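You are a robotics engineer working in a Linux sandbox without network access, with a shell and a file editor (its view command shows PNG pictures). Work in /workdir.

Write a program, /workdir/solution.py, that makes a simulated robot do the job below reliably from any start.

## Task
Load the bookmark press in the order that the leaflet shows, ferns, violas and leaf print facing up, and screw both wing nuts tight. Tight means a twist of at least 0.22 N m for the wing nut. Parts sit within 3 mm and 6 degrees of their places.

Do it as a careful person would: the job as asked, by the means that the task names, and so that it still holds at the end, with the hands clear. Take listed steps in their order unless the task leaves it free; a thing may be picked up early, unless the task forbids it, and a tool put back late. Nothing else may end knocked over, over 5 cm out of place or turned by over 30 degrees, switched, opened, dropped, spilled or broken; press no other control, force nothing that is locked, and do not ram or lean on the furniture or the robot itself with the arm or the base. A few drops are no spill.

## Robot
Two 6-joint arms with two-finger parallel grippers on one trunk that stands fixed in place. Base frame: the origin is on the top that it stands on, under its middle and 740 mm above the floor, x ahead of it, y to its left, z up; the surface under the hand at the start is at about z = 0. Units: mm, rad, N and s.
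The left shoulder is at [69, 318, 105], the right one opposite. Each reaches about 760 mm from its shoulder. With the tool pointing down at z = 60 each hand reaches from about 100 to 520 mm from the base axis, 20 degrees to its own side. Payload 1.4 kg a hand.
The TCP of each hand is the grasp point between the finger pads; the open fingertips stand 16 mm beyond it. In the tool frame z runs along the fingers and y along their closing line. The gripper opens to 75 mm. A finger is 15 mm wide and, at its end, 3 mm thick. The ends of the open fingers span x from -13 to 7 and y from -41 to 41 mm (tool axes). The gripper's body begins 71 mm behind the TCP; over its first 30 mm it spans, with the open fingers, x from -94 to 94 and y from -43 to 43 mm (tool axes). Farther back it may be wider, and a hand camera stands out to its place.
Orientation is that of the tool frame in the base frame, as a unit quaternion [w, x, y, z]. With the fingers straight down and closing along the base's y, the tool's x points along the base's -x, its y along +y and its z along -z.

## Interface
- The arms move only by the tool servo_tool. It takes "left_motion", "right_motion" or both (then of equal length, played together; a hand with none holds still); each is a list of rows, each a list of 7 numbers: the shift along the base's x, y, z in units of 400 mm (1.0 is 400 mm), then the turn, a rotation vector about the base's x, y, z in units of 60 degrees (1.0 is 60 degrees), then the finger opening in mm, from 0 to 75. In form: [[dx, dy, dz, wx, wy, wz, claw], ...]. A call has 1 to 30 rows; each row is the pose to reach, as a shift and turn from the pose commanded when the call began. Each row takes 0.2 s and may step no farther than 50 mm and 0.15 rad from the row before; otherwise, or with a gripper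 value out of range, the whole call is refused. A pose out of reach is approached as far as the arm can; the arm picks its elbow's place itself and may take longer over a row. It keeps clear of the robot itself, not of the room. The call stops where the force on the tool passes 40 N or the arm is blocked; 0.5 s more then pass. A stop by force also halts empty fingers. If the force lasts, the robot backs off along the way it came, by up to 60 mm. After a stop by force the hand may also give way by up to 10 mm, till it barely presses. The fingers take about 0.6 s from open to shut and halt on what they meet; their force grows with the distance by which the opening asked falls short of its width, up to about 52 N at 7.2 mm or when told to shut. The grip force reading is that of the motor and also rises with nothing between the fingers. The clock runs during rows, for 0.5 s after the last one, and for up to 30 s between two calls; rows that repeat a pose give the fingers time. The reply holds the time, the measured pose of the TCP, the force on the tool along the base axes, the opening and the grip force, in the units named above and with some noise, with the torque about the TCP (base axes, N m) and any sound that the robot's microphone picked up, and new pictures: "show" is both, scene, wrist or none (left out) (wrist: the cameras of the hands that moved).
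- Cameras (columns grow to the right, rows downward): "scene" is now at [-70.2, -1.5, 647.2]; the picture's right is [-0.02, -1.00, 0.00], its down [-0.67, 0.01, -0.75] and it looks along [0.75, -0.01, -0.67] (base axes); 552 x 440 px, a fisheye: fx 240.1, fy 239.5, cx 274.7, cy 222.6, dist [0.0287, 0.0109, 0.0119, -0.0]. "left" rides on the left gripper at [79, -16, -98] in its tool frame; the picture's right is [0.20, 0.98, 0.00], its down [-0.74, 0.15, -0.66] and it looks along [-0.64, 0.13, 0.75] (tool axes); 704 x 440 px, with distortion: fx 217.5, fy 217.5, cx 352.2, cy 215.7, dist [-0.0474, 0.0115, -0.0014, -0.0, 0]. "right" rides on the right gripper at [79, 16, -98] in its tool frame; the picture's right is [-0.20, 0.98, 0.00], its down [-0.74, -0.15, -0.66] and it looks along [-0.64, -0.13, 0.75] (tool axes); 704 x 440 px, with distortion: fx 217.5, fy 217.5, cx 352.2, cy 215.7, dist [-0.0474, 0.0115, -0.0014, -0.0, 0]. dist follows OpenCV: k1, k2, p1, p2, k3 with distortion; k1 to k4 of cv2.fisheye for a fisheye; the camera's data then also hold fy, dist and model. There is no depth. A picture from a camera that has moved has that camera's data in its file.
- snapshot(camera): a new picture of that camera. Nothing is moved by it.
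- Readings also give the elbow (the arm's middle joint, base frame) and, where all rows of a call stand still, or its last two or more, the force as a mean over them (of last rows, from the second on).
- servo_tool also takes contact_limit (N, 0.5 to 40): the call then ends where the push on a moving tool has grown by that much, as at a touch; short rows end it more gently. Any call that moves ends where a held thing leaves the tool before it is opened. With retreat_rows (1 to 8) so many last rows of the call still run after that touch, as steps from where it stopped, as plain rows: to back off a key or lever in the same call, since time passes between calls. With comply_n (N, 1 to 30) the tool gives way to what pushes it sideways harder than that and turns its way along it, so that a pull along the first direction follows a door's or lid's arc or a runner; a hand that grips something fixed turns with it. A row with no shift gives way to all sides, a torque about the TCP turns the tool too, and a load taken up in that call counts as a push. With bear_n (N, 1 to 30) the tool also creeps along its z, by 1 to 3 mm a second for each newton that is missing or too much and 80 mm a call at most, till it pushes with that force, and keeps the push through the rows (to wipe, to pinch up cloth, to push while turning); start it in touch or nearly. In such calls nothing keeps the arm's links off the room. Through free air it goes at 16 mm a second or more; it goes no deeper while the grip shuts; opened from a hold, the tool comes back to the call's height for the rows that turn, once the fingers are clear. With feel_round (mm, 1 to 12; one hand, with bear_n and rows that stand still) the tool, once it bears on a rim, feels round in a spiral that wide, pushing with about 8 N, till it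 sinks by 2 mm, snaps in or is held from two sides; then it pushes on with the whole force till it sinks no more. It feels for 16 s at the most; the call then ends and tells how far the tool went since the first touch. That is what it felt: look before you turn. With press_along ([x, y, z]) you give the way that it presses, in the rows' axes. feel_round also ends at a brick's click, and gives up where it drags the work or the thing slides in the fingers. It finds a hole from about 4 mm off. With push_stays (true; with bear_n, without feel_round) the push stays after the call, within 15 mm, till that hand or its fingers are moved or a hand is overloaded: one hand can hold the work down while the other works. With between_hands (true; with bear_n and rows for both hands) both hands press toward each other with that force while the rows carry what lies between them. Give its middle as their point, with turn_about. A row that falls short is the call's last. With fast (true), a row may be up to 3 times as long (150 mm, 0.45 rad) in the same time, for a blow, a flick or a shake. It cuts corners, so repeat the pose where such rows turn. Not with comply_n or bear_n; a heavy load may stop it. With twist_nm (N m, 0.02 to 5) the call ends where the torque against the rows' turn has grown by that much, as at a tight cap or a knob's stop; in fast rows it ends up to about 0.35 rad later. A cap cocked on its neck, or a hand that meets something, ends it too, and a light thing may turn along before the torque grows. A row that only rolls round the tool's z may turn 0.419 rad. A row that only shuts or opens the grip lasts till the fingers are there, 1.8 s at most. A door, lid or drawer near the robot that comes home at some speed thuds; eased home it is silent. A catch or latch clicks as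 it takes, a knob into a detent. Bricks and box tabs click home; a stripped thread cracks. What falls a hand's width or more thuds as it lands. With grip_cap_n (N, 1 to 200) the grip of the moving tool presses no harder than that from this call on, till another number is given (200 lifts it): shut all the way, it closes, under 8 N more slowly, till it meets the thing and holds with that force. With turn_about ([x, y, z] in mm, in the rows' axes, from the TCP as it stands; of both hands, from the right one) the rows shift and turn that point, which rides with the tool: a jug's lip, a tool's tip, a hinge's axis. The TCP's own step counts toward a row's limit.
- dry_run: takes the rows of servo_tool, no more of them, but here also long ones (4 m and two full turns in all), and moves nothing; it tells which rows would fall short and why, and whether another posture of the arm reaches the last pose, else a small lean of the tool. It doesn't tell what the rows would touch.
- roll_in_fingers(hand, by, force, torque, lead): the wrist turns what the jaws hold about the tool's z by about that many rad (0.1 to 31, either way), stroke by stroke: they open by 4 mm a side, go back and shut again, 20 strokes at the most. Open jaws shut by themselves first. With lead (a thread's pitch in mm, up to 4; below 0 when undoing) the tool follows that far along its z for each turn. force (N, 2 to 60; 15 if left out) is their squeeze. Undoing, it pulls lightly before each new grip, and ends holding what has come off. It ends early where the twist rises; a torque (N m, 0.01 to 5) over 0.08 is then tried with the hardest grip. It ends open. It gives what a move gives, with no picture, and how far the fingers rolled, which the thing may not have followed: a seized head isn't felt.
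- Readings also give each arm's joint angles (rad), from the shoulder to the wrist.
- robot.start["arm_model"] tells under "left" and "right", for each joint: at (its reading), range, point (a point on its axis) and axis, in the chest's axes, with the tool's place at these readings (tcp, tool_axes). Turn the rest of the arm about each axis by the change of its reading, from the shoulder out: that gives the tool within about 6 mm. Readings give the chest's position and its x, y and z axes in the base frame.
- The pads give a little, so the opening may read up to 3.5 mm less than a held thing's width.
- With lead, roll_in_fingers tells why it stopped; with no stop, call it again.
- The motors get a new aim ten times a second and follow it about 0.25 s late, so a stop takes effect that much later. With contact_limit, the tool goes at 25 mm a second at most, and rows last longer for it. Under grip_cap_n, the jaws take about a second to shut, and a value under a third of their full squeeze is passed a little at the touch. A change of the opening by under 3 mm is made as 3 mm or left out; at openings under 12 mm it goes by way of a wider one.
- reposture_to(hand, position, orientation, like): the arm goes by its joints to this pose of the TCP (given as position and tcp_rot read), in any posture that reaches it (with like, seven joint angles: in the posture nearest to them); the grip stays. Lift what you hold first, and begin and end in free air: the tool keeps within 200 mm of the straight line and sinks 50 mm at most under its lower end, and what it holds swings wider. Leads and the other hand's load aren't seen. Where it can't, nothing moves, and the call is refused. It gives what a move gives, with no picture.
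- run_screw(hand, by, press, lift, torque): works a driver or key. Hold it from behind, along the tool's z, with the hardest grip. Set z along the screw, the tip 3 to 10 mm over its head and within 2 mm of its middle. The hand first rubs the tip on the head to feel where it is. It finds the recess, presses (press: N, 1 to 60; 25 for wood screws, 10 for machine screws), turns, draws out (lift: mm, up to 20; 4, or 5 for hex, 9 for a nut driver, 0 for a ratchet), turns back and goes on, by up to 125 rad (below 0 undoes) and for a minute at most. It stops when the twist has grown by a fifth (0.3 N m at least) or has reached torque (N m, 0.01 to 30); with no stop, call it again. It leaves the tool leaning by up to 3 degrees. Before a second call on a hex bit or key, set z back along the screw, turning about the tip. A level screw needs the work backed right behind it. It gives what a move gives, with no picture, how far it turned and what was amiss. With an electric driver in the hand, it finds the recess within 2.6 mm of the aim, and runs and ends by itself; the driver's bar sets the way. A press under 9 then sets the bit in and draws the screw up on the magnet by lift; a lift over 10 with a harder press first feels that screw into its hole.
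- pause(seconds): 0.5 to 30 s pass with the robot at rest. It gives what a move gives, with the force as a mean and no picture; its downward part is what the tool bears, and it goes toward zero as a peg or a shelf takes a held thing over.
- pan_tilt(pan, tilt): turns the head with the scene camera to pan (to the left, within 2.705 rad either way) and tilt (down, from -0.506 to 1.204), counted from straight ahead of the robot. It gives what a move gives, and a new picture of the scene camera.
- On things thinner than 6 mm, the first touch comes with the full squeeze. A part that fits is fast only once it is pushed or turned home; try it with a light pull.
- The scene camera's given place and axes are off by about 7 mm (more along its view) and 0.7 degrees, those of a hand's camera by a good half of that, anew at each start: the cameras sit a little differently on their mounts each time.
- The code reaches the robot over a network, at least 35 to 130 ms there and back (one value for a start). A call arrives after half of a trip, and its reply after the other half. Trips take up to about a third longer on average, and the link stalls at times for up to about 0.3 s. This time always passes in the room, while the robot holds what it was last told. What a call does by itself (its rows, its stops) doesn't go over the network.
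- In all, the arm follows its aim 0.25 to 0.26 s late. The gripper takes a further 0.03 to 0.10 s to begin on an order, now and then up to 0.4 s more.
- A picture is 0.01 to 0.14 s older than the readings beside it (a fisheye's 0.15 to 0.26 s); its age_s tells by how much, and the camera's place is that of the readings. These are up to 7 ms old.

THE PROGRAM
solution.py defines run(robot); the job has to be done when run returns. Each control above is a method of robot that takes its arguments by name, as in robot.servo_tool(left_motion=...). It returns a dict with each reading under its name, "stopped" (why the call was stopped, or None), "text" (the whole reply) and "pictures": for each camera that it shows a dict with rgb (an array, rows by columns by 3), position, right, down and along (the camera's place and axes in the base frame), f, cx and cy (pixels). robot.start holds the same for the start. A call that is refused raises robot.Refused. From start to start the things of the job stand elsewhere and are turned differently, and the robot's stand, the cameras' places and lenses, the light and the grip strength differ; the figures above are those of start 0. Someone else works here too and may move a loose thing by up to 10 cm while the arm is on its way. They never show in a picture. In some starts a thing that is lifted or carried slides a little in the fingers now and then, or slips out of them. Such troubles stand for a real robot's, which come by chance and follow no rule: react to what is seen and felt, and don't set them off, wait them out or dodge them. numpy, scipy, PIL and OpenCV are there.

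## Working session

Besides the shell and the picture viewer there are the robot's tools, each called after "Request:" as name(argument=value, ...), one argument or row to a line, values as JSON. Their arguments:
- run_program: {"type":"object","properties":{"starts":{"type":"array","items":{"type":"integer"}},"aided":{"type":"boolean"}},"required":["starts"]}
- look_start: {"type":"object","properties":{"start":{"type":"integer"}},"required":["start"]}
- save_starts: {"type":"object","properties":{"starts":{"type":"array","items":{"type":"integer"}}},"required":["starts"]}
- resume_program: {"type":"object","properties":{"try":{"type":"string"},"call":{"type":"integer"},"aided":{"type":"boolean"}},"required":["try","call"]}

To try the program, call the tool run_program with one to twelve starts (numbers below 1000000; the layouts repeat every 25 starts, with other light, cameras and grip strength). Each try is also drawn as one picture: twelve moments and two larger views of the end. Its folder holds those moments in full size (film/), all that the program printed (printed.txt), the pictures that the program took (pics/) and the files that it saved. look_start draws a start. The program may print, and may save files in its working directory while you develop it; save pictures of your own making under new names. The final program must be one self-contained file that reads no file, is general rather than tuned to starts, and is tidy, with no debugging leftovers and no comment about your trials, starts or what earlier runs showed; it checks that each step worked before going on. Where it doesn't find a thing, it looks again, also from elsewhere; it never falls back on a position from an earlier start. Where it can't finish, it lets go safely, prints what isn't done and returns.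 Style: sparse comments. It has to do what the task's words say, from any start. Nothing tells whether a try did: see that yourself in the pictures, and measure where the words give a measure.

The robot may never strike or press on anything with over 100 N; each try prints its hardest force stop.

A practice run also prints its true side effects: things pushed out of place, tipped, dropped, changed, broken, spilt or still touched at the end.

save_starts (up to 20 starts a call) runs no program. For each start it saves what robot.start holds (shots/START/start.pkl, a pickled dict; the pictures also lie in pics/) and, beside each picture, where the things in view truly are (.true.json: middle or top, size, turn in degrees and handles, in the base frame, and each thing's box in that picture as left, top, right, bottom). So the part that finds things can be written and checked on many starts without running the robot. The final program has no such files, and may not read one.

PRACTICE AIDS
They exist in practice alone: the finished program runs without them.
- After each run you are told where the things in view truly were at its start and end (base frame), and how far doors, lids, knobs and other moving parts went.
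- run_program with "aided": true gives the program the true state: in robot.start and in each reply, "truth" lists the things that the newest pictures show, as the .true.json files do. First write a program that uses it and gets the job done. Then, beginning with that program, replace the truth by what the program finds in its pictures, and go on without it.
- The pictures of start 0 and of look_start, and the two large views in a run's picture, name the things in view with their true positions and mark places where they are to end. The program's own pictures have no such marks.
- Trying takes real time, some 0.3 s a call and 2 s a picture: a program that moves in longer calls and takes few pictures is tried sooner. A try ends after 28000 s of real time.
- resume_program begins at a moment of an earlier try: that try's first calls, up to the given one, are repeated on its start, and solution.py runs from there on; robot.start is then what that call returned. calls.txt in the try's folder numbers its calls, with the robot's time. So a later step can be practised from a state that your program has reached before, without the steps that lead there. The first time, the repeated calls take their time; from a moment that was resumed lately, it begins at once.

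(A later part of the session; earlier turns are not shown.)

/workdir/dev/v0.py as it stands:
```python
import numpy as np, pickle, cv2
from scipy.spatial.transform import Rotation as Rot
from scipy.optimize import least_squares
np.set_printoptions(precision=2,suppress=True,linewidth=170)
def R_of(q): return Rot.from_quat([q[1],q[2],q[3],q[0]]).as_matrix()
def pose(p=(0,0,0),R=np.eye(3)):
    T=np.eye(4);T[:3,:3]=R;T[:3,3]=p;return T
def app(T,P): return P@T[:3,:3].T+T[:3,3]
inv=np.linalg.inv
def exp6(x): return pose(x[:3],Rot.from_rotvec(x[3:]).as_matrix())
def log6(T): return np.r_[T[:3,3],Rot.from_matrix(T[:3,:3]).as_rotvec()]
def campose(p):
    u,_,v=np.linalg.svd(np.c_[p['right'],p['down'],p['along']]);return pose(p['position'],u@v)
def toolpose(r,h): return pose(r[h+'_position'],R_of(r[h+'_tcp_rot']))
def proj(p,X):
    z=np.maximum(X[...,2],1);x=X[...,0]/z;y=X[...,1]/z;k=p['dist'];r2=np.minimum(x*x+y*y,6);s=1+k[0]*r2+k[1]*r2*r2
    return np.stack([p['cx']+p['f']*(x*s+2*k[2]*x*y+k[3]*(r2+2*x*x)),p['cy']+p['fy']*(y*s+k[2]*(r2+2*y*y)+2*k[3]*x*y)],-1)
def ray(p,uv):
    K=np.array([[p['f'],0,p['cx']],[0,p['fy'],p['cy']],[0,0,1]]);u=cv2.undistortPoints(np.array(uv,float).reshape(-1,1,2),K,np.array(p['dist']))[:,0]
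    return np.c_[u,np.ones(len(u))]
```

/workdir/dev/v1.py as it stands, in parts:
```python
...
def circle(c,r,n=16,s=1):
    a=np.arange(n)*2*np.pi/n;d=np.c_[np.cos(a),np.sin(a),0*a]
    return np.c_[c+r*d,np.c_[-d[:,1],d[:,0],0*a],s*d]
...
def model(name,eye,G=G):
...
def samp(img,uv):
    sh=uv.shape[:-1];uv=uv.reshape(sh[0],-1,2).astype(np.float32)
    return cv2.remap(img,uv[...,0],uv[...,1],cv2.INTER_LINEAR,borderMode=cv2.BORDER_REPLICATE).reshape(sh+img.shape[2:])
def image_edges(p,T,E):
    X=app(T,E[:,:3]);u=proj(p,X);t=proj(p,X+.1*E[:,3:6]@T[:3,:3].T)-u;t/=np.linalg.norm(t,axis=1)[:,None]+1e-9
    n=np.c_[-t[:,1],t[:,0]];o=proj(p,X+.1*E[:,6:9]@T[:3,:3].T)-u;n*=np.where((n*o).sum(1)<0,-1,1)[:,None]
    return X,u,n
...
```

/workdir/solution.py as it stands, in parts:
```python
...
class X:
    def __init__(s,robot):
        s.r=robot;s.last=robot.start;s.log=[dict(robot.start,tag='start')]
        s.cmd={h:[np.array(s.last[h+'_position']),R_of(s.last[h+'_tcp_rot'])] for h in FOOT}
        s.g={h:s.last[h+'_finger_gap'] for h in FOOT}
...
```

```bash
cd /workdir; cat > dev/t6.py <<'E'
from v1 import *
data=[]
for s in(26,51,76):
    L=pickle.load(open(f'runs/006_start{s}/log.pkl','rb'));data.append(('left',[(r['pictures']['left'],r['left_finger_gap']) for r in L[1:4]+L[8:10]],L[1]))
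for s in range(28):
    d=pickle.load(open(f'shots/{s}/start.pkl','rb'))
    for h in('left','right'): data.append((h,[(d['pictures'][h],d[h+'_finger_gap'])],d))
V=np.array([[-36,0,-25],[-5,0,16],[6,0,16],[6,2,16],[6,5,-8],[6,19,-50.]])
def fing(V,gap):
    E=[]
    for s in(1,-1):
        P=V*[1,s,1]+[0,s*gap/2,0]
        for a,b,n,o in((0,1,12,(-1,0,0)),(1,2,4,(0,0,1)),(2,3,1,(0,0,1)),(3,4,8,(0,s,0)),(4,5,8,(0,s,0))):
            t=(np.arange(n)+.5)[:,None]/n;d=P[b]-P[a];E.append(np.c_[P[a]+t*d,np.tile(d/np.linalg.norm(d),(n,1)),np.tile(o,(n,1))])
    return np.vstack(E)
MM={h:exp6(np.mean([log6(inv(toolpose(d,h))@campose(p[0][0])) for k,p,d in data if k==h],0)) for h in('left','right')};print({h:log6(m).round(4).tolist() for h,m in MM.items()})
def dark(img,u,n,W):
    d=np.arange(-W-1,W+1.01,.5);pr=samp(img,u[:,None]+d[None,:,None]*n[:,None]).mean(2);g=(pr[:,2:]-pr[:,:-2]);s=g/(pr[:,2:]+pr[:,:-2]+30);d=d[1:-1]
    pk=(g[:,1:-1]>=g[:,2:])&(g[:,1:-1]>g[:,:-2]);sc=np.where(pk,s[:,1:-1]*np.exp(-.5*(d[1:-1]/(W*.7))**2),0);k=sc.argmax(1);i=np.arange(len(u))
    a,b,c=g[i,k],g[i,k+1],g[i,k+2];return d[k+1]+.25*(a-c)/np.minimum(a-2*b+c,-1e-6),sc[i,k]>.03
X=np.zeros((len(data),6));IM=[[cv2.GaussianBlur(p['rgb'].astype(np.float32),(0,0),.6) for p,g in d[1]] for d in data]
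for it,W in enumerate([14,10,7,5,3,3,2,2,2]):
    obs=[]
    for i,(h,ps,_) in enumerate(data):
        for (p,g),img in zip(ps,IM[i]):
            _,u,n=image_edges(p,inv(pose(X[i,:3])@MM[h]@exp6(np.r_[0,0,0,X[i,3:]])),fing(V,g));off,ok=dark(img,u,n,W);obs.append((i,h,p,g,u+off[:,None]*n,n,ok))
    def res(o,x,V): i,h,p,g,tg,n,ok=o;return (((proj(p,app(inv(pose(x[:3])@MM[h]@exp6(np.r_[0,0,0,x[3:]])),fing(V,g)[:,:3]))-tg)*n).sum(1))[ok]
    S=np.zeros((18,18));b=np.zeros(18);R=[]
    for i in range(len(data)):
        f=lambda x,V=V:np.r_[np.concatenate([res(o,x,V) for o in obs if o[0]==i]),x[:3]/4*.3,x[3:]/.004*.3]
        o=least_squares(f,X[i],loss='soft_l1',f_scale=W/5,x_scale=[1,1,1,.01,.01,.01]);X[i]=o.x;r=f(o.x);w=1/(1+(r/(W/4))**2);w[-6:]=1;R.append(r[:-6])
        A=np.stack([(f(o.x+np.eye(6)[k]*1e-4)-r)/1e-4 for k in range(6)],1);B=np.stack([(f(o.x,V+np.eye(18)[k].reshape(6,3)*1e-3)-r)/1e-3 for k in range(18)],1)
        AA=inv(A.T@(w[:,None]*A));AB=A.T@(w[:,None]*B);S+=B.T@(w[:,None]*B)-AB.T@AA@AB;b+=B.T@(w*r)-AB.T@AA@(A.T@(w*r))
    pr=np.array([[1,1e4,1e4],[1,1e4,1],[1,1e4,1],[1,1,1],[1,1,1],[1,1,1e4]]).ravel()*2.
    if it>1: V=V-np.linalg.solve(S+np.diag(pr),b).reshape(6,3)
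    print(W,np.median(abs(np.concatenate(R))))
print(V);print(X[:3]*[1,1,1,57,57,57]);print(X[3::2].mean(0),X[4::2].mean(0),X[3:].std(0)*[1,1,1,57,57,57]);print(np.array([np.median(abs(r)) for r in R]))
print(X[3::2,:3][[1,26]],X[3::2,:3][[0,25]])
h,ps,_=data[0];p,g=ps[0];im=cv2.resize(p['rgb'][160:280,220:460,::-1],None,fx=6,fy=6,interpolation=cv2.INTER_CUBIC)
for u in proj(p,app(inv(pose(X[0,:3])@MM[h]@exp6(np.r_[0,0,0,X[0,3:]])),fing(V,g)[:,:3])): cv2.circle(im,tuple(((u+.5-[220,160])*6).astype(int).tolist()),2,(0,0,255),-1)
cv2.imwrite('a.png',im)
E
python3 dev/t6.py
```

```text
{'left': [78.9395, -15.9572, -98.927, -0.5997, -0.4876, 1.3041], 'right': [80.2396, 15.7582, -98.3729, -0.5146, -0.6325, 1.6897]}
14 0.6139059572485884
10 0.5633870611477121
7 0.5473120288885271
5 0.24326773937305818
3 0.18615534101145545
3 0.15925025502636497
2 0.15594270742470998
2 0.15375177630192094
2 0.16255188338729298
[[-36.5    0.02 -25.  ]
 [ -6.68  -0.    15.67]
 [  3.22   0.    16.39]
 [  6.36   2.01  18.1 ]
 [  8.08   6.33 -13.61]
 [ 10.48  18.65 -50.  ]]
[[-5.47  4.65  4.83  0.29 -0.51 -0.1 ]
 [-3.15  0.03 -0.14  0.31 -0.38 -0.42]
 [-0.64  0.62  4.22  0.46 -0.53 -0.38]]
[-1.   -0.16  3.17 -0.   -0.   -0.01] [-2.13 -1.65  1.58  0.    0.02  0.01] [3.54 6.64 6.16 1.39 2.72 0.57]
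[0.28 0.26 0.26 0.13 0.14 0.12 0.14 0.14 0.12 0.14 0.13 0.12 0.12 0.22 0.16 0.2  0.16 0.18 0.15 0.12 0.35 0.13 0.12 0.26 0.16 0.14 0.16 0.14 0.18 0.17 0.15 0.15 0.14
 0.16 0.14 0.15 0.13 0.14 0.12 0.14 0.11 0.17 0.11 0.14 0.11 0.37 0.1  0.14 0.15 0.13 0.14 0.15 0.11 0.42 0.12 0.13 0.11 0.15 0.12]
[[-1.69 -0.8   6.53]
 [-5.32  3.91  5.07]] [[-0.3   2.19  5.76]
 [ 6.57 21.07 10.48]]
```

View /workdir/a.png

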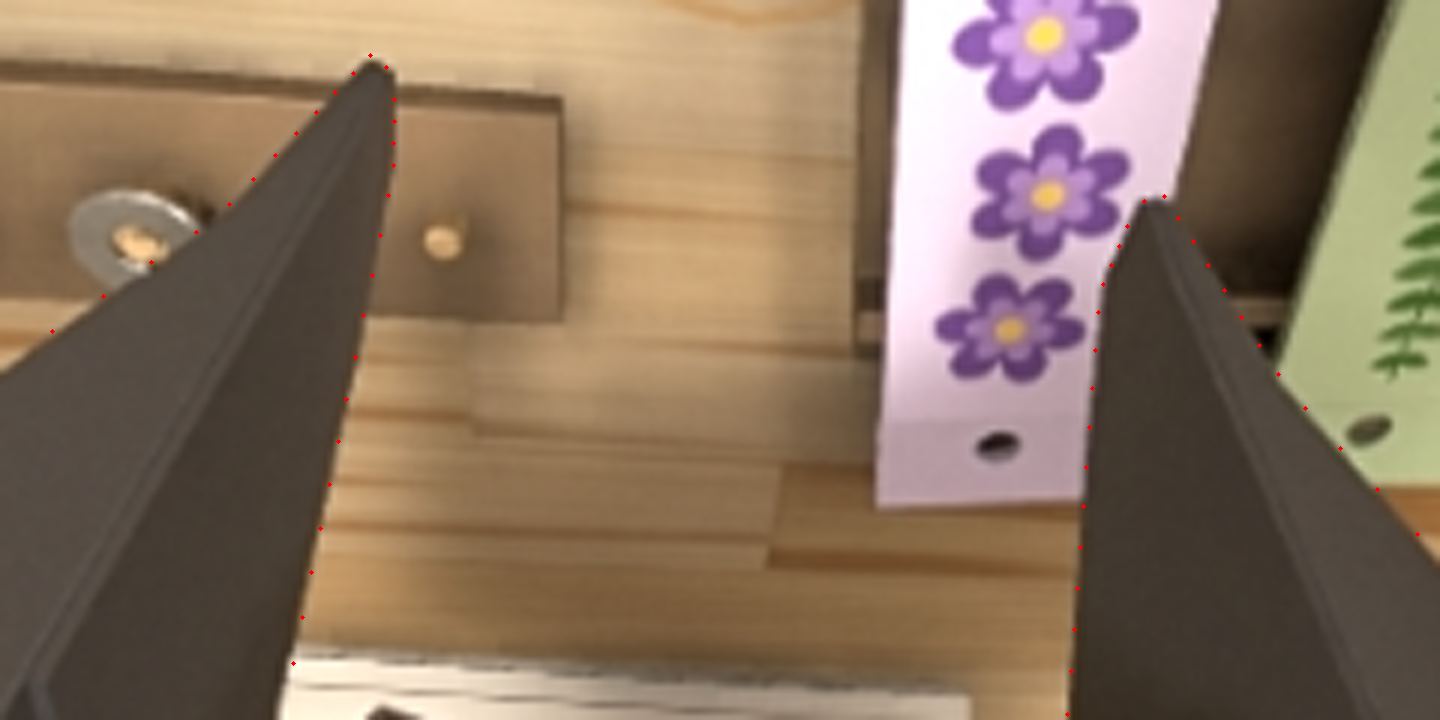

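```bash
cd /workdir; sed -i 's/x\[3:\]\/.004\*.3\]/x[3:]\/.002*3]/; s/        AA=inv(A.T/        if it>3 and (np.median(abs(r))>.3 or abs(o.x[:3]).max()>11 or len(r)<60): continue\n        AA=inv(A.T/; s/\[14,10,7,5,3,3,2,2,2\]/[14,10,7,5,3,3,2,2,2,2,2]/; s/^V=np.array.*/V=np.array([[-36.5,0,-25],[-6.7,0,15.7],[3.2,0,16.4],[5.5,2,16.5],[7,6.3,-13.6],[8,18.6,-50.]])/' dev/t6.py; python3 dev/t6.py | tail -20 | head -12; cat >> dev/t6.py <<'E'
g=np.array([abs(x[:3]).max()<11 for x in X]);print(np.median(X[3::2][g[3::2]],0),np.median(X[4::2][g[4::2]],0),X[g].std(0),g.mean())
E
python3 dev/t6.py | tail -1
```

```text
2 0.20553109489030785
2 0.20263709350284378
2 0.20326519031582657
2 0.2011027180549875
2 0.19584965938688784
[[-35.8    0.03 -25.  ]
 [ -6.36  -0.01  14.47]
 [  4.68  -0.01  15.  ]
 [  6.71   2.11  15.67]
 [  6.75   7.27 -12.76]
 [  6.59  22.99 -50.  ]]
[[-4.97  3.28  4.07 -0.    0.01  0.03]
[-1.11 -0.22  1.72  0.   -0.   -0.  ] [-0.73  0.77  0.76  0.   -0.    0.  ] [3.62 2.68 3.89 0.   0.   0.  ] 0.9830508474576272
```

```bash
mkdir -p /workdir/src; cd /workdir
cat > src/a_geometry.py <<'E'
"""Loads the bookmark press and tightens its wing nuts. Units: mm, rad, N."""
import itertools

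import cv2
import numpy as np
from scipy.spatial.transform import Rotation

DEG = np.pi / 180
X, Y, Z = np.eye(3)


class Trouble(Exception):
    """A step did not work; it may be tried again."""


# ---------------------------------------------------------------- geometry

def rot(vector):
    vector = np.asarray(vector, float)
    return Rotation.from_rotvec(vector.reshape(-1, 3)).as_matrix().reshape(vector.shape[:-1] + (3, 3))


def pose(position=(0, 0, 0), axes=np.eye(3)):
    position = np.asarray(position, float)
    T = np.zeros(np.broadcast_shapes(position.shape[:-1], axes.shape[:-2]) + (4, 4))
    T[..., :3, :3], T[..., :3, 3], T[..., 3, 3] = axes, position, 1
    return T


def shift(x=0., y=0., z=0.):
    return pose((x, y, z))


def turn(axis, angle):
    return pose(axes=rot(np.multiply.outer(angle, axis)))


def inv(T):
    back = np.swapaxes(T[..., :3, :3], -1, -2)
    return pose(-(back @ T[..., :3, 3:])[..., 0], back)


def exp6(step):
    step = np.asarray(step, float)
    return pose(step[..., :3], rot(step[..., 3:]))


def log6(T):
    turned = Rotation.from_matrix(T[..., :3, :3].reshape(-1, 3, 3)).as_rotvec()
    return np.concatenate([T[..., :3, 3], turned.reshape(T.shape[:-2] + (3,))], -1)


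def apply(T, points):
    return np.asarray(points, float) @ np.swapaxes(T[..., :3, :3], -1, -2) + (
        T[..., None, :3, 3] if T.ndim > 2 else T[:3, 3])


def norm(vectors):
    return np.linalg.norm(vectors, axis=-1)


def unit(vectors):
    return vectors / (norm(vectors)[..., None] + 1e-12)


def wrap(angle, period=2 * np.pi):
    return (angle + period / 2) % period - period / 2


def level(x, y, z, yaw):
    return pose((x, y, z), rot(Z * yaw))


def yaw_of(T):
    return np.arctan2(T[1, 0], T[0, 0])


def between(A, B, parts):
    turned = log6(pose(axes=B[:3, :3] @ A[:3, :3].T))[3:]
    parts = np.asarray(parts, float)[:, None]
    return pose(A[:3, 3] + parts * (B[:3, 3] - A[:3, 3]), rot(parts * turned) @ A[:3, :3])


DOWN = turn(Y, np.pi)


def downward(yaw=0., pitch=0., lean=0.):
    """Tool axes with the fingers down and the camera looking toward yaw; pitch raises the camera's side."""
    return turn(Z, yaw) @ turn(X, lean) @ turn(Y, pitch) @ DOWN


# ---------------------------------------------------------------- kinematics

SHOULDER_OUT, UPPER_ARM, FOREARM, FOREARM_BEND, WRIST_LINK = 20., 264., 252.25, .24, 74.
WRIST_TO_TCP = np.array([44., 0., 166.3])
LOWEST = np.array([-2.5, -1.536, .45, -1.536, .3, -2.059])
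HIGHEST = np.array([2.5, 2.059, 3.054, 1.536, 2.84, 2.059])


def forward(q, foot):
    """Tool poses and the points shoulder, elbow, forearm's end and wrist for joint angles q."""
    out = np.stack([np.cos(q[..., 0]), np.sin(q[..., 0]), 0 * q[..., 0]], -1)
    pitches = np.cumsum(q[..., 1:4], -1)
    points = [foot + SHOULDER_OUT * out]
    for length, pitch in zip((UPPER_ARM, FOREARM, WRIST_LINK), np.moveaxis(pitches - [0, FOREARM_BEND, 0], -1, 0)):
        points.append(points[-1] + length * (np.sin(pitch)[..., None] * out + np.cos(pitch)[..., None] * Z))
    axes = (rot(q[..., :1] * Z) @ rot(pitches[..., 2:] * Y) @ rot((q[..., 4:5] - np.pi / 2) * X)
            @ rot(q[..., 5:] * Z))
    return pose(points[-1] + axes @ WRIST_TO_TCP, axes), np.stack(points, -2)


def inverse(T, foot):
    axes = T[..., :3, :3]
    wrist = T[..., :3, 3] - axes @ WRIST_TO_TCP - foot
    heading = np.arctan2(wrist[..., 1], wrist[..., 0])
    local = rot(-heading[..., None] * Z) @ axes
    pitch = np.arctan2(local[..., 0, 2], local[..., 2, 2]) % (2 * np.pi)
    swing = np.arccos(np.clip(local[..., 1, 2], -1, 1))
    roll = np.arctan2(local[..., 1, 0], local[..., 1, 1])
    out = norm(wrist[..., :2]) - SHOULDER_OUT - WRIST_LINK * np.sin(pitch)
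    up = wrist[..., 2] - WRIST_LINK * np.cos(pitch)
    bend = np.arccos(np.clip((out ** 2 + up ** 2 - UPPER_ARM ** 2 - FOREARM ** 2) / (2 * UPPER_ARM * FOREARM), -1, 1))
    lift = np.arctan2(out, up) - np.arctan2(FOREARM * np.sin(bend), UPPER_ARM + FOREARM * np.cos(bend))
    elbow = bend + FOREARM_BEND
    return np.stack([heading, lift, elbow, pitch - lift - elbow, swing, roll], -1)


def joint_room(q):
    return np.minimum(q - LOWEST, HIGHEST - q).min(-1)


# Errors of an arm: joint zeros, place and tilt of its foot, seat of the gripper, sag at two joints, play.
ERROR_SPREAD = np.r_[np.array([1.5, 1, 1, 1.5, 3, 3]) * DEG, 5, 5, 2, DEG, DEG, .7, .7, .7, [.25 * DEG] * 3,
                     .3 * DEG, .5 * DEG, .05 * DEG]
PLAY = .1 * DEG


def joint_errors(q, slack, errors):
    extra = np.zeros(q.shape) + errors[:6]
    extra[..., 0] += slack * (PLAY + errors[19])
    extra[..., 1] += errors[17] * np.sin(q[..., 1])
    extra[..., 3] += errors[18] * np.sin(q[..., 1:4].sum(-1))
    return extra


def foot_error(foot, errors):
    return pose(foot + errors[6:9], rot(np.r_[errors[9:11], 0])) @ pose(-foot)


def true_tool(q, slack, foot, errors):
    return foot_error(foot, errors) @ forward(q + joint_errors(q, slack, errors), foot)[0] @ exp6(errors[11:17])


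def joints_for(T, foot, errors):
    q = inverse(inv(foot_error(foot, errors)) @ T @ inv(exp6(errors[11:17])), foot)
    return q - joint_errors(q, 0, errors)


E
cat > src/b_models.py <<'E'
# ---------------------------------------------------------------- shapes of the things

PLATE = np.array([100., 25.])
STUD_X, STUD_RADIUS, STUD_TOP, HOLE_RADIUS, BASE_TOP, REST_TOP = 82., 4., 58., 4.7, 18., 16.
WASHER_RADIUS, WASHER_HOLE, WASHER_THICK, WASHER_X, WASHER_TOP, BOARD_TOP = 12., 4.5, 2., 22., 20., 8.
HUB_RADIUS, HUB_HEIGHT, WING_THICK, NUT_HEIGHT = 8.3, 10., 3., 21.
WING = np.array([(8.3, 2), (13, 3), (20, 11), (20, 17.5), (17.5, 21), (13.5, 20), (8.3, 10)])
THICKNESS = {'fern': 4., 'viola': 4., 'spacer': 4., 'top': 12.}
TIP = 15.7
FINGER_OUTLINE = np.array([(-35.8, 0, -25), (-6.4, 0, 14.5), (4.7, 0, 15), (6.7, 2.1, TIP), (6.75, 7.3, -12.8),
                           (6.6, 23, -50)])


def edge_rows(points, along, outward, darker=0., weight=1.):
    """Edge samples: point, direction, the way out of the face, whether the face is the darker side, weight."""
    rows = np.zeros((len(points), 11))
    rows[:, :3], rows[:, 3:6], rows[:, 6:9], rows[:, 9], rows[:, 10] = points, along, outward, darker, weight
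    return rows


def segment(a, b, outward, count, **kind):
    a, b = np.asarray(a, float), np.asarray(b, float)
    return edge_rows(a + np.outer((np.arange(count) + .5) / count, b - a), unit(b - a), outward, **kind)


def ring(centre, radius, count, **kind):
    angles = np.arange(count) * 2 * np.pi / count
    out = np.c_[np.cos(angles), np.sin(angles), 0 * angles]
    return edge_rows(centre + radius * out, np.cross(Z, out), out, **kind)


def slab_edges(half, top, bottom, eye, step=5., **kind):
    rows = []
    for (normal, along, reach, length), side in itertools.product(((X, Y, *half), (Y, X, *half[::-1])), (1, -1)):
        middle, count = side * reach * normal, max(12, int(2 * length / step))
        facing = side * eye @ normal > reach + 5
        for z in (top, bottom) if facing and top - bottom > 5 else (top,):
            rows.append(segment(middle - length * along + z * Z, middle + length * along + z * Z, side * normal,
                                count, **(dict(weight=.6) if facing else kind)))
    return rows


def cylinder_sides(centre, radius, low, high, eye, count, **kind):
    toward = (eye - centre) * [1, 1, 0]
    if norm(toward) < radius + 6:
        return []
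    back = radius / norm(toward)
    normals = [back * unit(toward) + side * np.sqrt(1 - back ** 2) * np.cross(Z, unit(toward)) for side in (1, -1)]
    return [segment(centre + radius * n + low * Z, centre + radius * n + high * Z, n, count, **kind) for n in normals]


def far_half(rows, eye, share=0.):
    return rows[(rows[:, 6:9] * unit(eye - rows[:, :3])).sum(1) < share]


def plate_edges(thickness):
    def edges(eye):
        holes = [ring(side * STUD_X * X, HOLE_RADIUS, 16, darker=.6, weight=1.3) for side in (1, -1)]
        return np.vstack(slab_edges(PLATE, 0, -thickness, eye) + holes)
    return edges


def stud_edges(side, low, eye):
    centre = side * STUD_X * X
    count = int(np.clip((STUD_TOP - low) / 3, 6, 12))
    return cylinder_sides(centre, STUD_RADIUS - .2, low + 1, STUD_TOP - 1, eye, count, weight=1.3) + [
        far_half(ring(centre + (STUD_TOP - .3) * Z, STUD_RADIUS - .3, 16, weight=1.3), eye, .1)]


def press_edges(height):
    def edges(eye):
        kind = dict(darker=.6) if height == BASE_TOP else {}
        return np.vstack(slab_edges(PLATE, height - .3, 0, eye, **kind) + stud_edges(1, height, eye)
                         + stud_edges(-1, height, eye))
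    return edges


def washer_edges(eye):
    return np.vstack([ring(0 * Z, WASHER_RADIUS, 32), ring(0 * Z, WASHER_HOLE, 12, weight=.7)])


def board_edges(washers):
    def edges(eye):
        rims = [ring(side * WASHER_X * X + WASHER_TOP * Z, WASHER_RADIUS, 20) for side in washers]
        return np.vstack(slab_edges((95., 25.), BOARD_TOP, 0, eye, darker=.4) + rims)
    return edges


def nut_edges(eye):
    rows = cylinder_sides(0 * Z, HUB_RADIUS, 0, HUB_HEIGHT, eye, 6)
    for z, seen in ((0, eye[2] < 0), (HUB_HEIGHT, eye[2] > HUB_HEIGHT)):
        rim = ring(z * Z, HUB_RADIUS, 24)
        if not seen:
            rim = rim[(rim[:, 6:9] * (eye - rim[:, :3])).sum(1) > 0]
        rows.append(rim)
    for side, (a, b) in itertools.product((1, -1), zip(WING[:-1], WING[1:])):
        a, b = np.array([side * a[0], 0, a[1]]), np.array([side * b[0], 0, b[1]])
        outward = side * np.cross(Y, unit(b - a))
        face = np.sign(eye[1]) * (-1 if outward @ (eye - a) > 0 else 1) * WING_THICK / 2 * Y
        rows.append(segment(a + face, b + face, outward, max(2, int(norm(b - a) / 1.6))))
    rows = np.vstack(rows)
    sight = rows[:, None, :3] + np.arange(1.5, 36, 1.5)[:, None] * unit(eye - rows[:, :3])[:, None]
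    return rows[~in_nut(sight, -.4).any(1)]


def in_nut(points, margin=0.):
    x, y, z = np.moveaxis(points, -1, 0)
    hub = (np.hypot(x, y) < HUB_RADIUS + margin) & (abs(z - HUB_HEIGHT / 2) < HUB_HEIGHT / 2 + margin)
    wing = abs(y) < WING_THICK / 2 + margin
    for a, b in zip(WING, np.roll(WING, -1, 0)):
        along = unit(b - a)
        wing &= (abs(x) - a[0]) * along[1] - (z - a[1]) * along[0] < margin
    return hub | wing


def finger_edges(gap):
    rows = []
    for side in (1, -1):
        corners = FINGER_OUTLINE * [1, side, 1] + side * gap / 2 * Y
        for i, (count, outward) in enumerate(((12, -X), (5, Z), (2, Z), (9, side * Y), (7, side * Y))):
            rows.append(segment(corners[i], corners[i + 1], outward, count, darker=1.))
    return lambda eye: np.vstack(rows)


def box_corners(low, high):
    return np.array(list(itertools.product(*zip(low, high))), float)


def gripper_hulls(gap):
    hulls = [box_corners((-60, -50, -105), (8, 50, -77))]
    for side in (1, -1):
        tip = np.vstack([FINGER_OUTLINE[1:5], (-27, 0, -13), (-27, 7, -13)])
        root = np.vstack([tip[3:], (7, 0, -13), (7, 24, -52), (7, 0, -70), (7, 24, -76), (-70, 0, -70), (-70, 24, -70)])
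        hulls += [part * [1, side, 1] + side * gap / 2 * Y for part in (tip, root)]
    return hulls + [box_corners((-20, gap / 2 - 40, -80), (7, gap / 2 + 24, -68))]


E
cat > src/c_vision.py <<'E'
# ---------------------------------------------------------------- pictures

def sample(image, where):
    flat = where.reshape(-1, 2).astype(np.float32)
    padded = np.pad(flat, ((0, -len(flat) % 512), (0, 0))).reshape(-1, 512, 2)
    if not len(flat):
        return np.zeros(where.shape[:-1] + image.shape[2:], image.dtype)
    values = cv2.remap(image, padded, None, cv2.INTER_LINEAR, borderMode=cv2.BORDER_REPLICATE)
    return values.reshape((-1,) + image.shape[2:])[:len(flat)].reshape(where.shape[:-1] + image.shape[2:])


def blur(image, sigma):
    return cv2.GaussianBlur(image, (0, 0), sigma)


def edge_field(rgb, sigma=1., floor=.03):
    """Per pixel: the doubled-angle direction of the colour edge and the brightness gradient, both saturating."""
    logs = blur(np.log(rgb + 25), sigma)
    grey = logs.mean(2, keepdims=True)
    mixed = grey + 2 * (logs - grey)
    gx, gy = (cv2.Sobel(mixed, cv2.CV_32F, *d) / 8 for d in ((1, 0), (0, 1)))
    power = (gx * gx + gy * gy).sum(2)
    scale = 1 / (power + max(floor ** 2, 6 * np.median(power)))
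    return np.dstack([(gx * gx - gy * gy).sum(2) * scale, 2 * (gx * gy).sum(2) * scale,
                      gx.mean(2) * np.sqrt(3 * scale), gy.mean(2) * np.sqrt(3 * scale)]).astype(np.float32)


def agreement(field, normals, darker):
    nx, ny = normals[..., 0], normals[..., 1]
    along = field[..., 0] * (nx * nx - ny * ny) + field[..., 1] * 2 * nx * ny
    return along + darker * np.minimum(field[..., 2] * nx + field[..., 3] * ny, 0) * 1.5


class View:
    """One picture, the pose of its camera and the part of it that is not hidden."""

    def __init__(self, picture, camera=None):
        self.lens = picture
        self.raw = picture['rgb'].astype(np.float32)
        self.rgb = blur(self.raw, .6)
        u, _, v = np.linalg.svd(np.c_[picture['right'], picture['down'], picture['along']])
        self.camera = pose(picture['position'], u @ v) if camera is None else camera
        self.open = np.pad(np.ones(np.subtract(self.raw.shape[:2], 6), np.float32), 3)
        self.fields = {}

    def pixels(self, local):
        lens, k = self.lens, self.lens['dist']
        if lens['model'] == 'fisheye':
            across = norm(local[..., :2]) + 1e-9
            a = np.minimum(np.arctan2(across, local[..., 2]), 1.6)
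            scale = a * (1 + k[0] * a ** 2 + k[1] * a ** 4 + k[2] * a ** 6 + k[3] * a ** 8) / across
            x, y = local[..., 0] * scale, local[..., 1] * scale
        else:
            u, v = (local[..., i] / np.maximum(local[..., 2], 1) for i in (0, 1))
            r2 = np.minimum(u * u + v * v, 6)
            scale = 1 + k[0] * r2 + k[1] * r2 ** 2 + k[4] * r2 ** 3
            x = u * scale + 2 * k[2] * u * v + k[3] * (r2 + 2 * u * u)
            y = v * scale + k[2] * (r2 + 2 * v * v) + 2 * k[3] * u * v
        return np.clip(np.stack([lens['cx'] + lens['f'] * x, lens['cy'] + lens['fy'] * y], -1), -5000, 5000)

    def project(self, T, points):
        return self.pixels(apply(inv(self.camera) @ T, points))

    def hide(self, T, corners, margin=2):
        local = apply(inv(self.camera) @ T, corners)
        local = (local[:, None] + np.linspace(0, 1, 7)[:, None, None, None] * (local - local[:, None])).reshape(-1, 3)
        local = local[local[:, 2] > 5]
        if len(local) > 2:
            hull = cv2.convexHull(self.pixels(local).round().astype(np.int32))
            cv2.fillConvexPoly(self.open, hull, 0)
            cv2.polylines(self.open, [hull], True, 0, 2 * margin + 1)

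    def field(self, sigma):
        if sigma not in self.fields:
            self.fields[sigma] = blur(self.field(0), sigma) if sigma else edge_field(self.raw)
        return self.fields[sigma]

    def eye(self, T):
        return apply(inv(T), self.camera[:3, 3])

    def outline(self, model, T):
        """The model's visible edge samples, with pixels, outward normals and their motion with the pose."""
        rows = model(self.eye(T))
        where = self.project(T, rows[:, :3])
        shown = sample(self.open, where) > .99
        share = rows[shown, 10].sum() / rows[:, 10].sum()
        rows, where = rows[shown], where[shown]
        slope = np.stack([self.project(T, rows[:, :3] + .01 * axis) - where for axis in (X, Y, Z)], -1) / .01
        along = unit((slope @ rows[:, 3:6, None])[..., 0])
        normals = along[:, ::-1] * [1, -1]
        normals *= np.where((normals * (slope @ rows[:, 6:9, None])[..., 0]).sum(1) < 0, -1, 1)[:, None]
        motion = np.concatenate([slope, np.cross(rows[:, None, :3], slope)], -1)
        return rows, where, normals, motion, share

    def nearest_edges(self, where, normals, darker, reach):
        steps = np.arange(-reach - 1, reach + 1.01, .5)
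        line = where[:, None] + steps[:, None] * normals[:, None]
        aside = (normals[:, ::-1] * [1, -1])[:, None]
        profile = sum(sample(self.rgb, line + k * aside) for k in (-.8, 0, .8)) / 3
        change = profile[:, 2:] - profile[:, :-2]
        grey = change.mean(2, keepdims=True)
        size = norm(grey + 1.5 * (change - grey))
        size *= np.where(grey[..., 0] < 0, 1 - darker[:, None], 1)
        contrast = (size / (profile[:, 1:-1].mean(2) + 30))[:, 1:-1]
        peak = (size[:, 1:-1] >= size[:, 2:]) & (size[:, 1:-1] > size[:, :-2])
        merit = peak * contrast / (contrast + .12) * np.exp(-.5 * (steps[2:-2] / (.6 * reach)) ** 2)
        i, k = np.arange(len(where)), merit.argmax(1)
        a, b, c = size[i, k], size[i, k + 1], size[i, k + 2]
        offsets = steps[k + 2] + np.clip(.25 * (a - c) / np.minimum(a - 2 * b + c, -1e-6), -.25, .25)
        return offsets, peak[i, k] * contrast[i, k] ** 2 / (contrast[i, k] ** 2 + .05 ** 2)


class Fit:
    def __init__(self, pose, information, score, share):
        self.pose, self.information, self.score, self.share = pose, information, score, share


def covariance(spread):
    spread = np.asarray(spread, float)
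    return np.diag(spread ** 2) if spread.ndim == 1 else spread


def refine(view, model, T, expected, spread, reaches=(3, 2, 2, 1.5, 1.5)):
    stiffness = np.linalg.inv(covariance(spread))
    for reach in reaches:
        rows, where, normals, motion, share = view.outline(model, T)
        if len(rows) < 8:
            return Fit(T, np.zeros((6, 6)), 0., 0.)
        offsets, strength = view.nearest_edges(where, normals, rows[:, 9], reach)
        slope = (normals[:, None] @ motion)[:, 0]
        astray, step = log6(inv(expected) @ T), np.zeros(6)
        for _ in range(4):
            weights = rows[:, 10] * strength / (1 + ((offsets - slope @ step) / (reach / 3)) ** 2) / .8 ** 2
            information = slope.T @ (weights[:, None] * slope)
            step = np.linalg.solve(information + stiffness, slope.T @ (weights * offsets) - stiffness @ astray)
        T = T @ exp6(step)
    hits = np.clip(agreement(sample(view.field(0), where), normals, rows[:, 9]), 0, 1) ** .5
    hits *= strength * np.exp(-.5 * ((offsets - slope @ step) / .8) ** 2)
    return Fit(T, information, np.average(hits, weights=rows[:, 10]), share)


def rough_poses(view, model, T, spread, count=1500, modes=5):
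    """Poses within the spread whose outlines lie best on the picture's edges."""
    rows, where, normals, motion, _ = view.outline(model, T)
    if len(rows) < 8:
        return [T]
    random = np.random.default_rng(0)
    root = np.linalg.cholesky(covariance(spread))
    keep = slice(None, None, max(1, len(rows) // 70))
    rows, where, normals, motion = rows[keep], where[keep], normals[keep], motion[keep] @ root
    across = (normals[:, None] @ motion)[:, 0]
    metric = across.T @ across / len(across)
    sizes, ways = np.linalg.eigh(metric)
    tries = np.r_[np.zeros((1, 6)), 1.2 * random.normal(size=(count, 6))]
    for sigma in (3, 2, 1.3, .8):
        if sigma > .8 and sizes.sum() < (sigma / 2) ** 2:
            continue
        moved = where + np.einsum('nij,kj->kni', motion, tries)
        merit = agreement(sample(view.field(sigma), moved), normals, rows[:, 9]) * sample(view.open, moved)
        merit = np.average(merit, 1, rows[:, 10]) - .004 * (tries ** 2).sum(1)
        best, order = [], tries[np.argsort(-merit)[:300]]
        while len(order) and len(best) < 2 * modes:
            best.append(order[0])
            order = order[(((order - order[0]) @ metric) * (order - order[0])).sum(1) > (.8 * sigma) ** 2]
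        jitter = random.normal(size=(count // 2, 6)) * np.minimum(.4 * sigma / np.sqrt(abs(sizes) + 1e-9), .5)
        tries = np.r_[best, np.resize(best, jitter.shape) + jitter @ ways.T]
    return [T @ exp6(root @ step) for step in best[:modes]]


def locate(view, model, expected, spread):
    """The pose near the expected one at which the model's edges best meet those in the picture."""
    stiffness = np.linalg.inv(covariance(spread))

    def merit(fit):
        astray = log6(inv(expected) @ fit.pose)
        return fit.score * min(1., fit.share / .3) - .003 * astray @ stiffness @ astray

    fits = [refine(view, model, T, expected, spread, (4, 3, 2)) for T in rough_poses(view, model, expected, spread)]
    return refine(view, model, max(fits, key=merit).pose, expected, spread, (2, 1.5, 1.5))


E
cat > dev/t7.py <<'E'
import sys,glob;exec(''.join(open(f).read() for f in sorted(glob.glob('src/[abc]_*.py'))))
import pickle,time
np.set_printoptions(precision=2,suppress=True,linewidth=170)
q=np.array([.3,.4,1.5,1.1,1.3,.7]);ft=np.array([60,300,105.]);print(inverse(forward(q,ft)[0],ft));e=ERROR_SPREAD*.7;print(joints_for(true_tool(q,0,ft,e),ft,e))
fr=pickle.load(open('dev/fb76.pkl','rb'));print(log6(inv(forward(np.array([-1,1,1,1,-1,-1])*np.array(fr[0]['r']['left_joint angles'])[[0,1,3,4,5,6]]+[0,0,0,0,np.pi,0],ft)[0])@pose(fr[0]['r']['left_position'],Rotation.from_quat(fr[0]['r']['left_tcp_rot'],scalar_first=True).as_matrix())))
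objs=[(press_edges(18.),level(277,88,0,-87*DEG)),(plate_edges(4),level(340,255,20,7*DEG)),(plate_edges(4),level(353,-92,20,-18*DEG)),(board_edges((1,-1)),level(381,79,0,-89*DEG))]
t=time.time();n=0;rng=np.random.default_rng(0);out=[]
for f in fr[:36]:
    r=f['r'];v=View(r['pictures']['left'],f['C']);tool=f['C']@inv(exp6([78.3,-16.5,-95,-0.5997,-0.4876,1.3041]))
    for h in gripper_hulls(75): v.hide(tool,h)
    for k,(m,T) in enumerate(objs):
        if v.outline(m,T)[4]<.5: continue
        sp=np.array([10,10,4,2*DEG,2*DEG,3*DEG]);a=locate(v,m,T@exp6(sp*rng.normal(size=6)),sp);n+=1
        b=refine(v,m,T,T,sp);e=log6(inv(b.pose)@a.pose)*[1,1,1,57,57,57];out.append((k,abs(e[:3]).max()>2,a.score,b.score))
        if abs(e[:3]).max()>2: print(k,e,round(a.score,2),round(b.score,2),round(b.share,2))
out=np.array(out);print((time.time()-t)/n,n,[out[out[:,0]==k].mean(0) for k in range(4)])
cv2.imwrite('a.png',(v.raw[...,::-1]*(.5+.5*v.open[...,None])).astype(np.uint8))
E
python3 dev/t7.py
```

```text
[0.3 0.4 1.5 1.1 1.3 0.7]
[0.3 0.4 1.5 1.1 1.3 0.7]
[-0.02 -0.02 -0.05  0.   -0.   -0.  ]
0 [ 2.99 -1.3  -3.71 -0.58 -1.43  0.46] 0.56 0.56 0.93
2 [-0.33  3.09  2.07  0.52 -0.51  0.75] 0.73 0.73 0.53
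0 [-0.35  3.82 -1.59 -3.11  3.58  3.22] 0.38 0.48 0.59
1 [ 0.25 -1.03  2.04 -0.87 -0.4  -0.23] 0.94 0.95 0.62
0 [-0.01 -2.53 -6.27  0.23  2.65 -0.98] 0.68 0.67 0.69
2 [-0.24  2.54  1.36  0.13  0.69 -1.31] 0.71 0.71 0.92
2 [-2.02  1.05  0.97  0.3  -0.31  0.33] 0.83 0.83 0.64
1 [ 8.47  6.23 -8.81  4.41 -0.32 -0.16] 0.8 0.86 0.58
3 [ 8.2  -9.22 11.05  1.13 -1.21 -0.73] 0.71 0.4 1.0
0 [ 1.93 -3.04  3.79 -0.22 -1.68 -1.36] 0.39 0.68 0.94
2 [ 4.35 -5.99 -2.89 -0.13 -0.29  0.75] 0.63 0.63 0.57
3 [ 2.28  1.19 -1.61  0.7  -0.29 -0.17] 0.71 0.7 1.0
2 [-3.88  9.13  5.17  1.04  2.16 -3.72] 0.62 0.63 0.53
3 [-1.7  -1.1   2.5  -1.35  0.84  0.35] 0.65 0.66 0.53
3 [-17.41   0.32  12.64   1.75   1.59  -0.05] 0.56 0.54 1.0
2 [20.82 -0.87  0.14 -0.39 -0.83  0.1 ] 0.53 0.47 0.53
3 [ 0.2  -0.19  8.09 -1.4  -0.76 -0.12] 0.7 0.37 0.59
2 [-1.62  5.3   3.78  0.83 -0.13  0.23] 0.78 0.78 0.61
0.07571296379944989 107 [array([0.  , 0.17, 0.63, 0.64]), array([1.  , 0.06, 0.9 , 0.9 ]), array([2.  , 0.35, 0.76, 0.75]), array([3.  , 0.16, 0.72, 0.7 ])]
```

```bash
cd /workdir; cat > src/e_hand.py <<'E'
# ---------------------------------------------------------------- hands

def gripper_balls(gap):
    """Balls (x, y, z, radius) that cover the gripper and its camera."""
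    balls = [(x, y, z, 16) for x in (-78, -44, -8) for y in (-34, 0, 34) for z in (-87,)]
    balls += [(-44, 0, z, 38) for z in (-115, -150)] + [(86, y, -106, 22) for y in (-18, 18)] + [(40, 0, -118, 18)]
    for z, back, thick in ((TIP - 1, -6, 2), (10, -9, 3), (4, -14, 4), (-4, -20, 5.5), (-13, -27, 7.3),
                           (-25, -36, 12), (-40, -48, 19), (-60, -66, 24)):
        r = thick / 2
        for x, side in itertools.product(np.linspace(6.7 - r, back + r, 3), (1, -1)):
            balls.append((x, side * (gap / 2 + r), z, r))
    return np.array(balls, float)


class Hand:
    def __init__(self, robot, name):
        start, model = robot.start, robot.start['arm_model'][name]
        self.robot, self.name = robot, name
        self.foot = np.r_[model['point'][0][:2], 0] + start['chest position']
        self.mirrored = model['axis'][0][2] < 0
        self.errors = np.zeros(len(ERROR_SPREAD))
        self.q, self.slack, self.load = None, 0., None
        self.read(start)
        self.aim, self.opening = self.q.copy(), 75.
        self.mount = inv(forward(self.q, self.foot)[0]) @ View(start['pictures'][name]).camera

    def read(self, reply):
        q = np.array(reply[self.name + '_joint angles'])[[0, 1, 3, 4, 5, 6]]
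        if self.mirrored:
            q = q * [-1, 1, 1, 1, -1, -1] + [0, 0, 0, 0, np.pi, 0]
        q = inverse(pose(reply[self.name + '_position'], forward(q, self.foot)[0][:3, :3]), self.foot)
        if self.q is not None:
            self.slack = np.clip(self.slack - (q[0] - self.q[0]) / PLAY, -1, 1)
        self.q, self.reply = q, reply
        self.gap = reply[self.name + '_finger_gap']
        self.force = np.array(reply.get(self.name + '_mean force', reply[self.name + '_ft_force']))
        self.torque = np.array(reply[self.name + '_wrist_torque'])

    def tool(self):
        return true_tool(self.q, self.slack, self.foot, self.errors)

    def aimed(self):
        return true_tool(self.aim, 0, self.foot, self.errors)

    def joints(self, T):
        return joints_for(T, self.foot, self.errors)

    def reaches(self, T, room=.03):
        return joint_room(self.joints(T)) > room

    def balls(self, q, gap, load=None):
        """Centres and radii of balls that cover the arm, the gripper and what it holds."""
        local = gripper_balls(gap) if load is None else np.vstack([gripper_balls(gap), load])
        links = forward(q, self.foot)[1]
        limbs = [links[..., i, :] + t * (links[..., i + 1, :] - links[..., i, :])
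                 for i in (0, 1) for t in (.25, .5, .75, 1)] + [links[..., 3, :]]
        centres = apply(true_tool(q, 0, self.foot, self.errors), local[:, :3])
        return np.concatenate([centres, np.stack(limbs, -2)], -2), np.r_[local[:, 3], [42.] * 8, 55.]

    def run(self, path, opening=None, rest=1, **options):
        """Plays joint targets as rows; returns whether they all ran."""
        self.opening = self.opening if opening is None else float(np.clip(opening, 0, 75))
        path = list(path) + [path[-1]] * rest
        while path:
            begin, poses = forward(self.aim, self.foot)[0], forward(np.array(path[:30]), self.foot)[0]
            turns = log6(pose(axes=poses[:, :3, :3] @ begin[:3, :3].T))[:, 3:]
            count = max(1, int(np.argmax(np.r_[norm(turns) > 3, True])))
            rows = np.c_[(poses[:, :3, 3] - begin[:3, 3]) / 400, turns / (60 * DEG), [self.opening] * len(poses)]
            try:
                reply = self.robot.servo_tool(**{self.name + '_motion': rows[:count].tolist()}, **options)
            except self.robot.Refused as refusal:
                raise Trouble(f'a move was refused: {refusal}')
            self.read(reply)
            if reply['stopped'] or 'out of reach' in reply['text']:
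                self.aim = self.q.copy()
                return False
            self.aim, path = path[count - 1], path[count:]
        return True

    def paced(self, path, step, swing=.13):
        """Resamples a dense joint path into rows that slow down toward the end."""
        poses = forward(path, self.foot)[0]
        moves = log6(inv(poses[:-1]) @ poses[1:])
        done = np.r_[0, np.cumsum(np.maximum(norm(moves[:, :3]) / step, norm(moves[:, 3:]) / swing) + 1e-9)]
        count = int(done[-1] * 1.05) + 2
        shares = np.minimum(np.arange(count, 0, -1) / 2.5, 1)
        marks = np.cumsum(shares) / shares.sum() * done[-1]
        return np.stack([np.interp(marks, done, column) for column in path.T], 1)

    def straight(self, *targets):
        stops = [self.aimed(), *targets]
        lines = [between(a, b, np.linspace(0, 1, 12)) for a, b in zip(stops, stops[1:])]
        return self.joints(np.concatenate(lines))

    def glide(self, *targets, step=20., **options):
        path = self.straight(*targets)
        if joint_room(path).min() < min(-.005, joint_room(self.aim) - .005):
            raise Trouble('a pose is out of reach')
        return self.run(self.paced(path, step), **options)

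    def settle(self, target, tolerance=.7, tries=5):
        """Works the sticking joints toward the target; returns the distance left."""
        wanted = self.joints(target)
        for _ in range(tries):
            miss = log6(inv(target) @ self.tool())
            if max(norm(miss[:3]), 80 * norm(miss[3:])) < tolerance:
                break
            short = wanted - self.q - np.r_[self.slack * PLAY, np.zeros(5)]
            short *= abs(short) > .001
            against = np.minimum(np.sign(short) * (self.aim - self.q), 0)
            self.run([self.aim + .8 * short - .6 * np.sign(short) * against], rest=0)
        return norm(self.tool()[:3, 3] - target[:3, 3])

    def grip(self, opening, **options):
        return self.run([self.aim], opening, **options)

    def look(self):
        view = View(self.robot.snapshot(camera=self.name)['pictures'][self.name], self.tool() @ self.mount)
        view.hand, view.q, view.slack, view.gap = self, self.q, self.slack, self.gap
        self.place_view(view)
        return view

    def place_view(self, view):
        view.tool = true_tool(view.q, view.slack, self.foot, self.errors)
        view.camera = view.tool @ self.mount
        view.open[3:-3, 3:-3] = 1
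        for hull in gripper_hulls(view.gap):
            view.hide(view.tool, hull)

    def find_fingers(self, views):
        """Measures where the camera sits relative to the fingers."""
        spread, found = [4, 4, 4, .15 * DEG, .15 * DEG, .15 * DEG], []
        for view in views:
            view.open[3:-3, 3:-3] = 1
            fit = locate(view, finger_edges(view.gap), view.tool, spread)
            found.append((fit.score, inv(fit.pose) @ view.camera))
        good = [T[:3, 3] for score, T in found if score > .8 * max(f[0] for f in found)]
        self.mount = pose(np.median(good, 0), self.mount[:3, :3])
        for view in views:
            self.place_view(view)


E
cat > dev/tail_log.py <<'E'


# ---- dev only
import pickle, time, traceback
np.set_printoptions(precision=2, suppress=True, linewidth=170)
class Recorder:
    def __init__(s, robot):
        s._r = robot; s.start = robot.start; s.Refused = robot.Refused; s.log = []; s.n = 0; s.truth = robot.start.get('truth'); s.keep('start', {}, robot.start)
    def keep(s, name, args, r):
        if r.get('truth'): s.truth = r['truth']
        r = dict(r); r['pictures'] = {c: dict(p, rgb=cv2.imencode('.png', p['rgb'])[1]) for c, p in r.get('pictures', {}).items()}
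        s.log.append((name, args, r))
    def __getattr__(s, name):
        def call(**args):
            r = getattr(s._r, name)(**args); s.keep(name, args, r); return r
        return call
_run = run
def run(robot):
    global REC
    rec = REC = Recorder(robot); t = time.process_time()
    try: _run(rec)
    finally:
        pickle.dump((rec.log, globals().get('NOTES')), open('log.pkl', 'wb')); print('cpu', round(time.process_time() - t))
E
cat > dev/build.py <<'E'
import sys,glob
parts=sorted(glob.glob('/workdir/src/*.py'))+sys.argv[1:]
if len(sys.argv)>1: parts.append('/workdir/dev/tail_log.py')
open('/workdir/solution.py','w').write(''.join(open(f).read() for f in parts).rstrip()+'\n')
E
cat > dev/lib.py <<'E'
import glob,pickle,sys,time,json
exec(compile(''.join(open(f).read() for f in sorted(glob.glob('/workdir/src/*.py'))),'/workdir/dev/all.py','exec'))
open('/workdir/dev/all.py','w').write(''.join(open(f).read() for f in sorted(glob.glob('/workdir/src/*.py'))))
np.set_printoptions(precision=2,suppress=True,linewidth=170)
D6=np.array([1,1,1,57.3,57.3,57.3])
def load(run):
    log,notes=pickle.load(open(f'/workdir/runs/{run}/log.pkl','rb'))
    for n,a,r in log:
        for p in r['pictures'].values(): p['rgb']=cv2.imdecode(p['rgb'],1)
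    return log,notes
class Fake:
    def __init__(s,log): s.start=log[0][2]
E
cat > dev/e3.py <<'E'
def run(robot):
    rng=np.random.default_rng(1);truth=robot.start['truth']
    mid=np.mean([t['centre'] for t in truth if 'leaflet' not in t['name'] and 'yard' not in t['name']],0)
    hands=[Hand(robot,n) for n in('left','right')]
    lf=[t for t in truth if t['name']=='leaflet'][0];LF=level(*lf['centre'][:2],0,lf['yaw']*DEG)
    def safe(h,q):
        c,r=h.balls(q,75);l=apply(inv(LF),c.reshape(-1,3)).reshape(c.shape)
        inl=(abs(l[...,0])<230+r)&(l[...,1]+r+25>-96+.45*l[...,2])&(l[...,2]<290+r)
        o=hands[1-hands.index(h)];oc,orr=o.balls(o.q,75)
        return not inl.any() and (c[...,2]-r).min()>68 and (norm(c[...,None,:]-oc[::3])-r[:,None]-orr[::3]).min()>15 and (norm(c[...,:2])-r).min()>60 and (norm(c[...,:-9,:2]-h.foot[:2])-r[:-9]).min()>60
    def go(h,q):
        path=np.linspace(h.aim,q,30)
        return safe(h,path[4:]) and h.run(h.paced(path,35))
    for h in hands: print(go(h,h.joints(pose(h.foot*[1,1,0]+[190,0,150])@downward())))
    robot.pan_tilt(pan=float(np.arctan2(mid[1],mid[0]+90)),tilt=1.1)
    for h in hands:
        things=[t for t in truth if t['size'][0] in(200,190) and norm(np.array(t['centre'][:2])-h.foot[:2])<520]
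        n=0;home=h.aim
        for k in range(3000):
            if not things or n>=16: break
            c=np.array(things[rng.integers(len(things))]['centre'])*[1,1,0]
            T=pose(c+[*rng.uniform(-60,60,2),rng.uniform(90,140)])@downward(rng.uniform(-3.14,3.14),*rng.uniform(-.4,.4,2))
            if not h.reaches(T,.06) or not go(h,h.joints(T)): continue
            n+=1
            if n%4==0:
                e=[norm(h.tool()[:3,3]-T[:3,3])]+[h.settle(T,.1,1) for _ in range(6)];print(np.array(e))
            h.look()
        go(h,home)
    robot.pan_tilt(pan=float(np.arctan2(mid[1],mid[0]+90)),tilt=1.2)
E
python3 dev/build.py dev/e3.py
```

```text
(no output)
```

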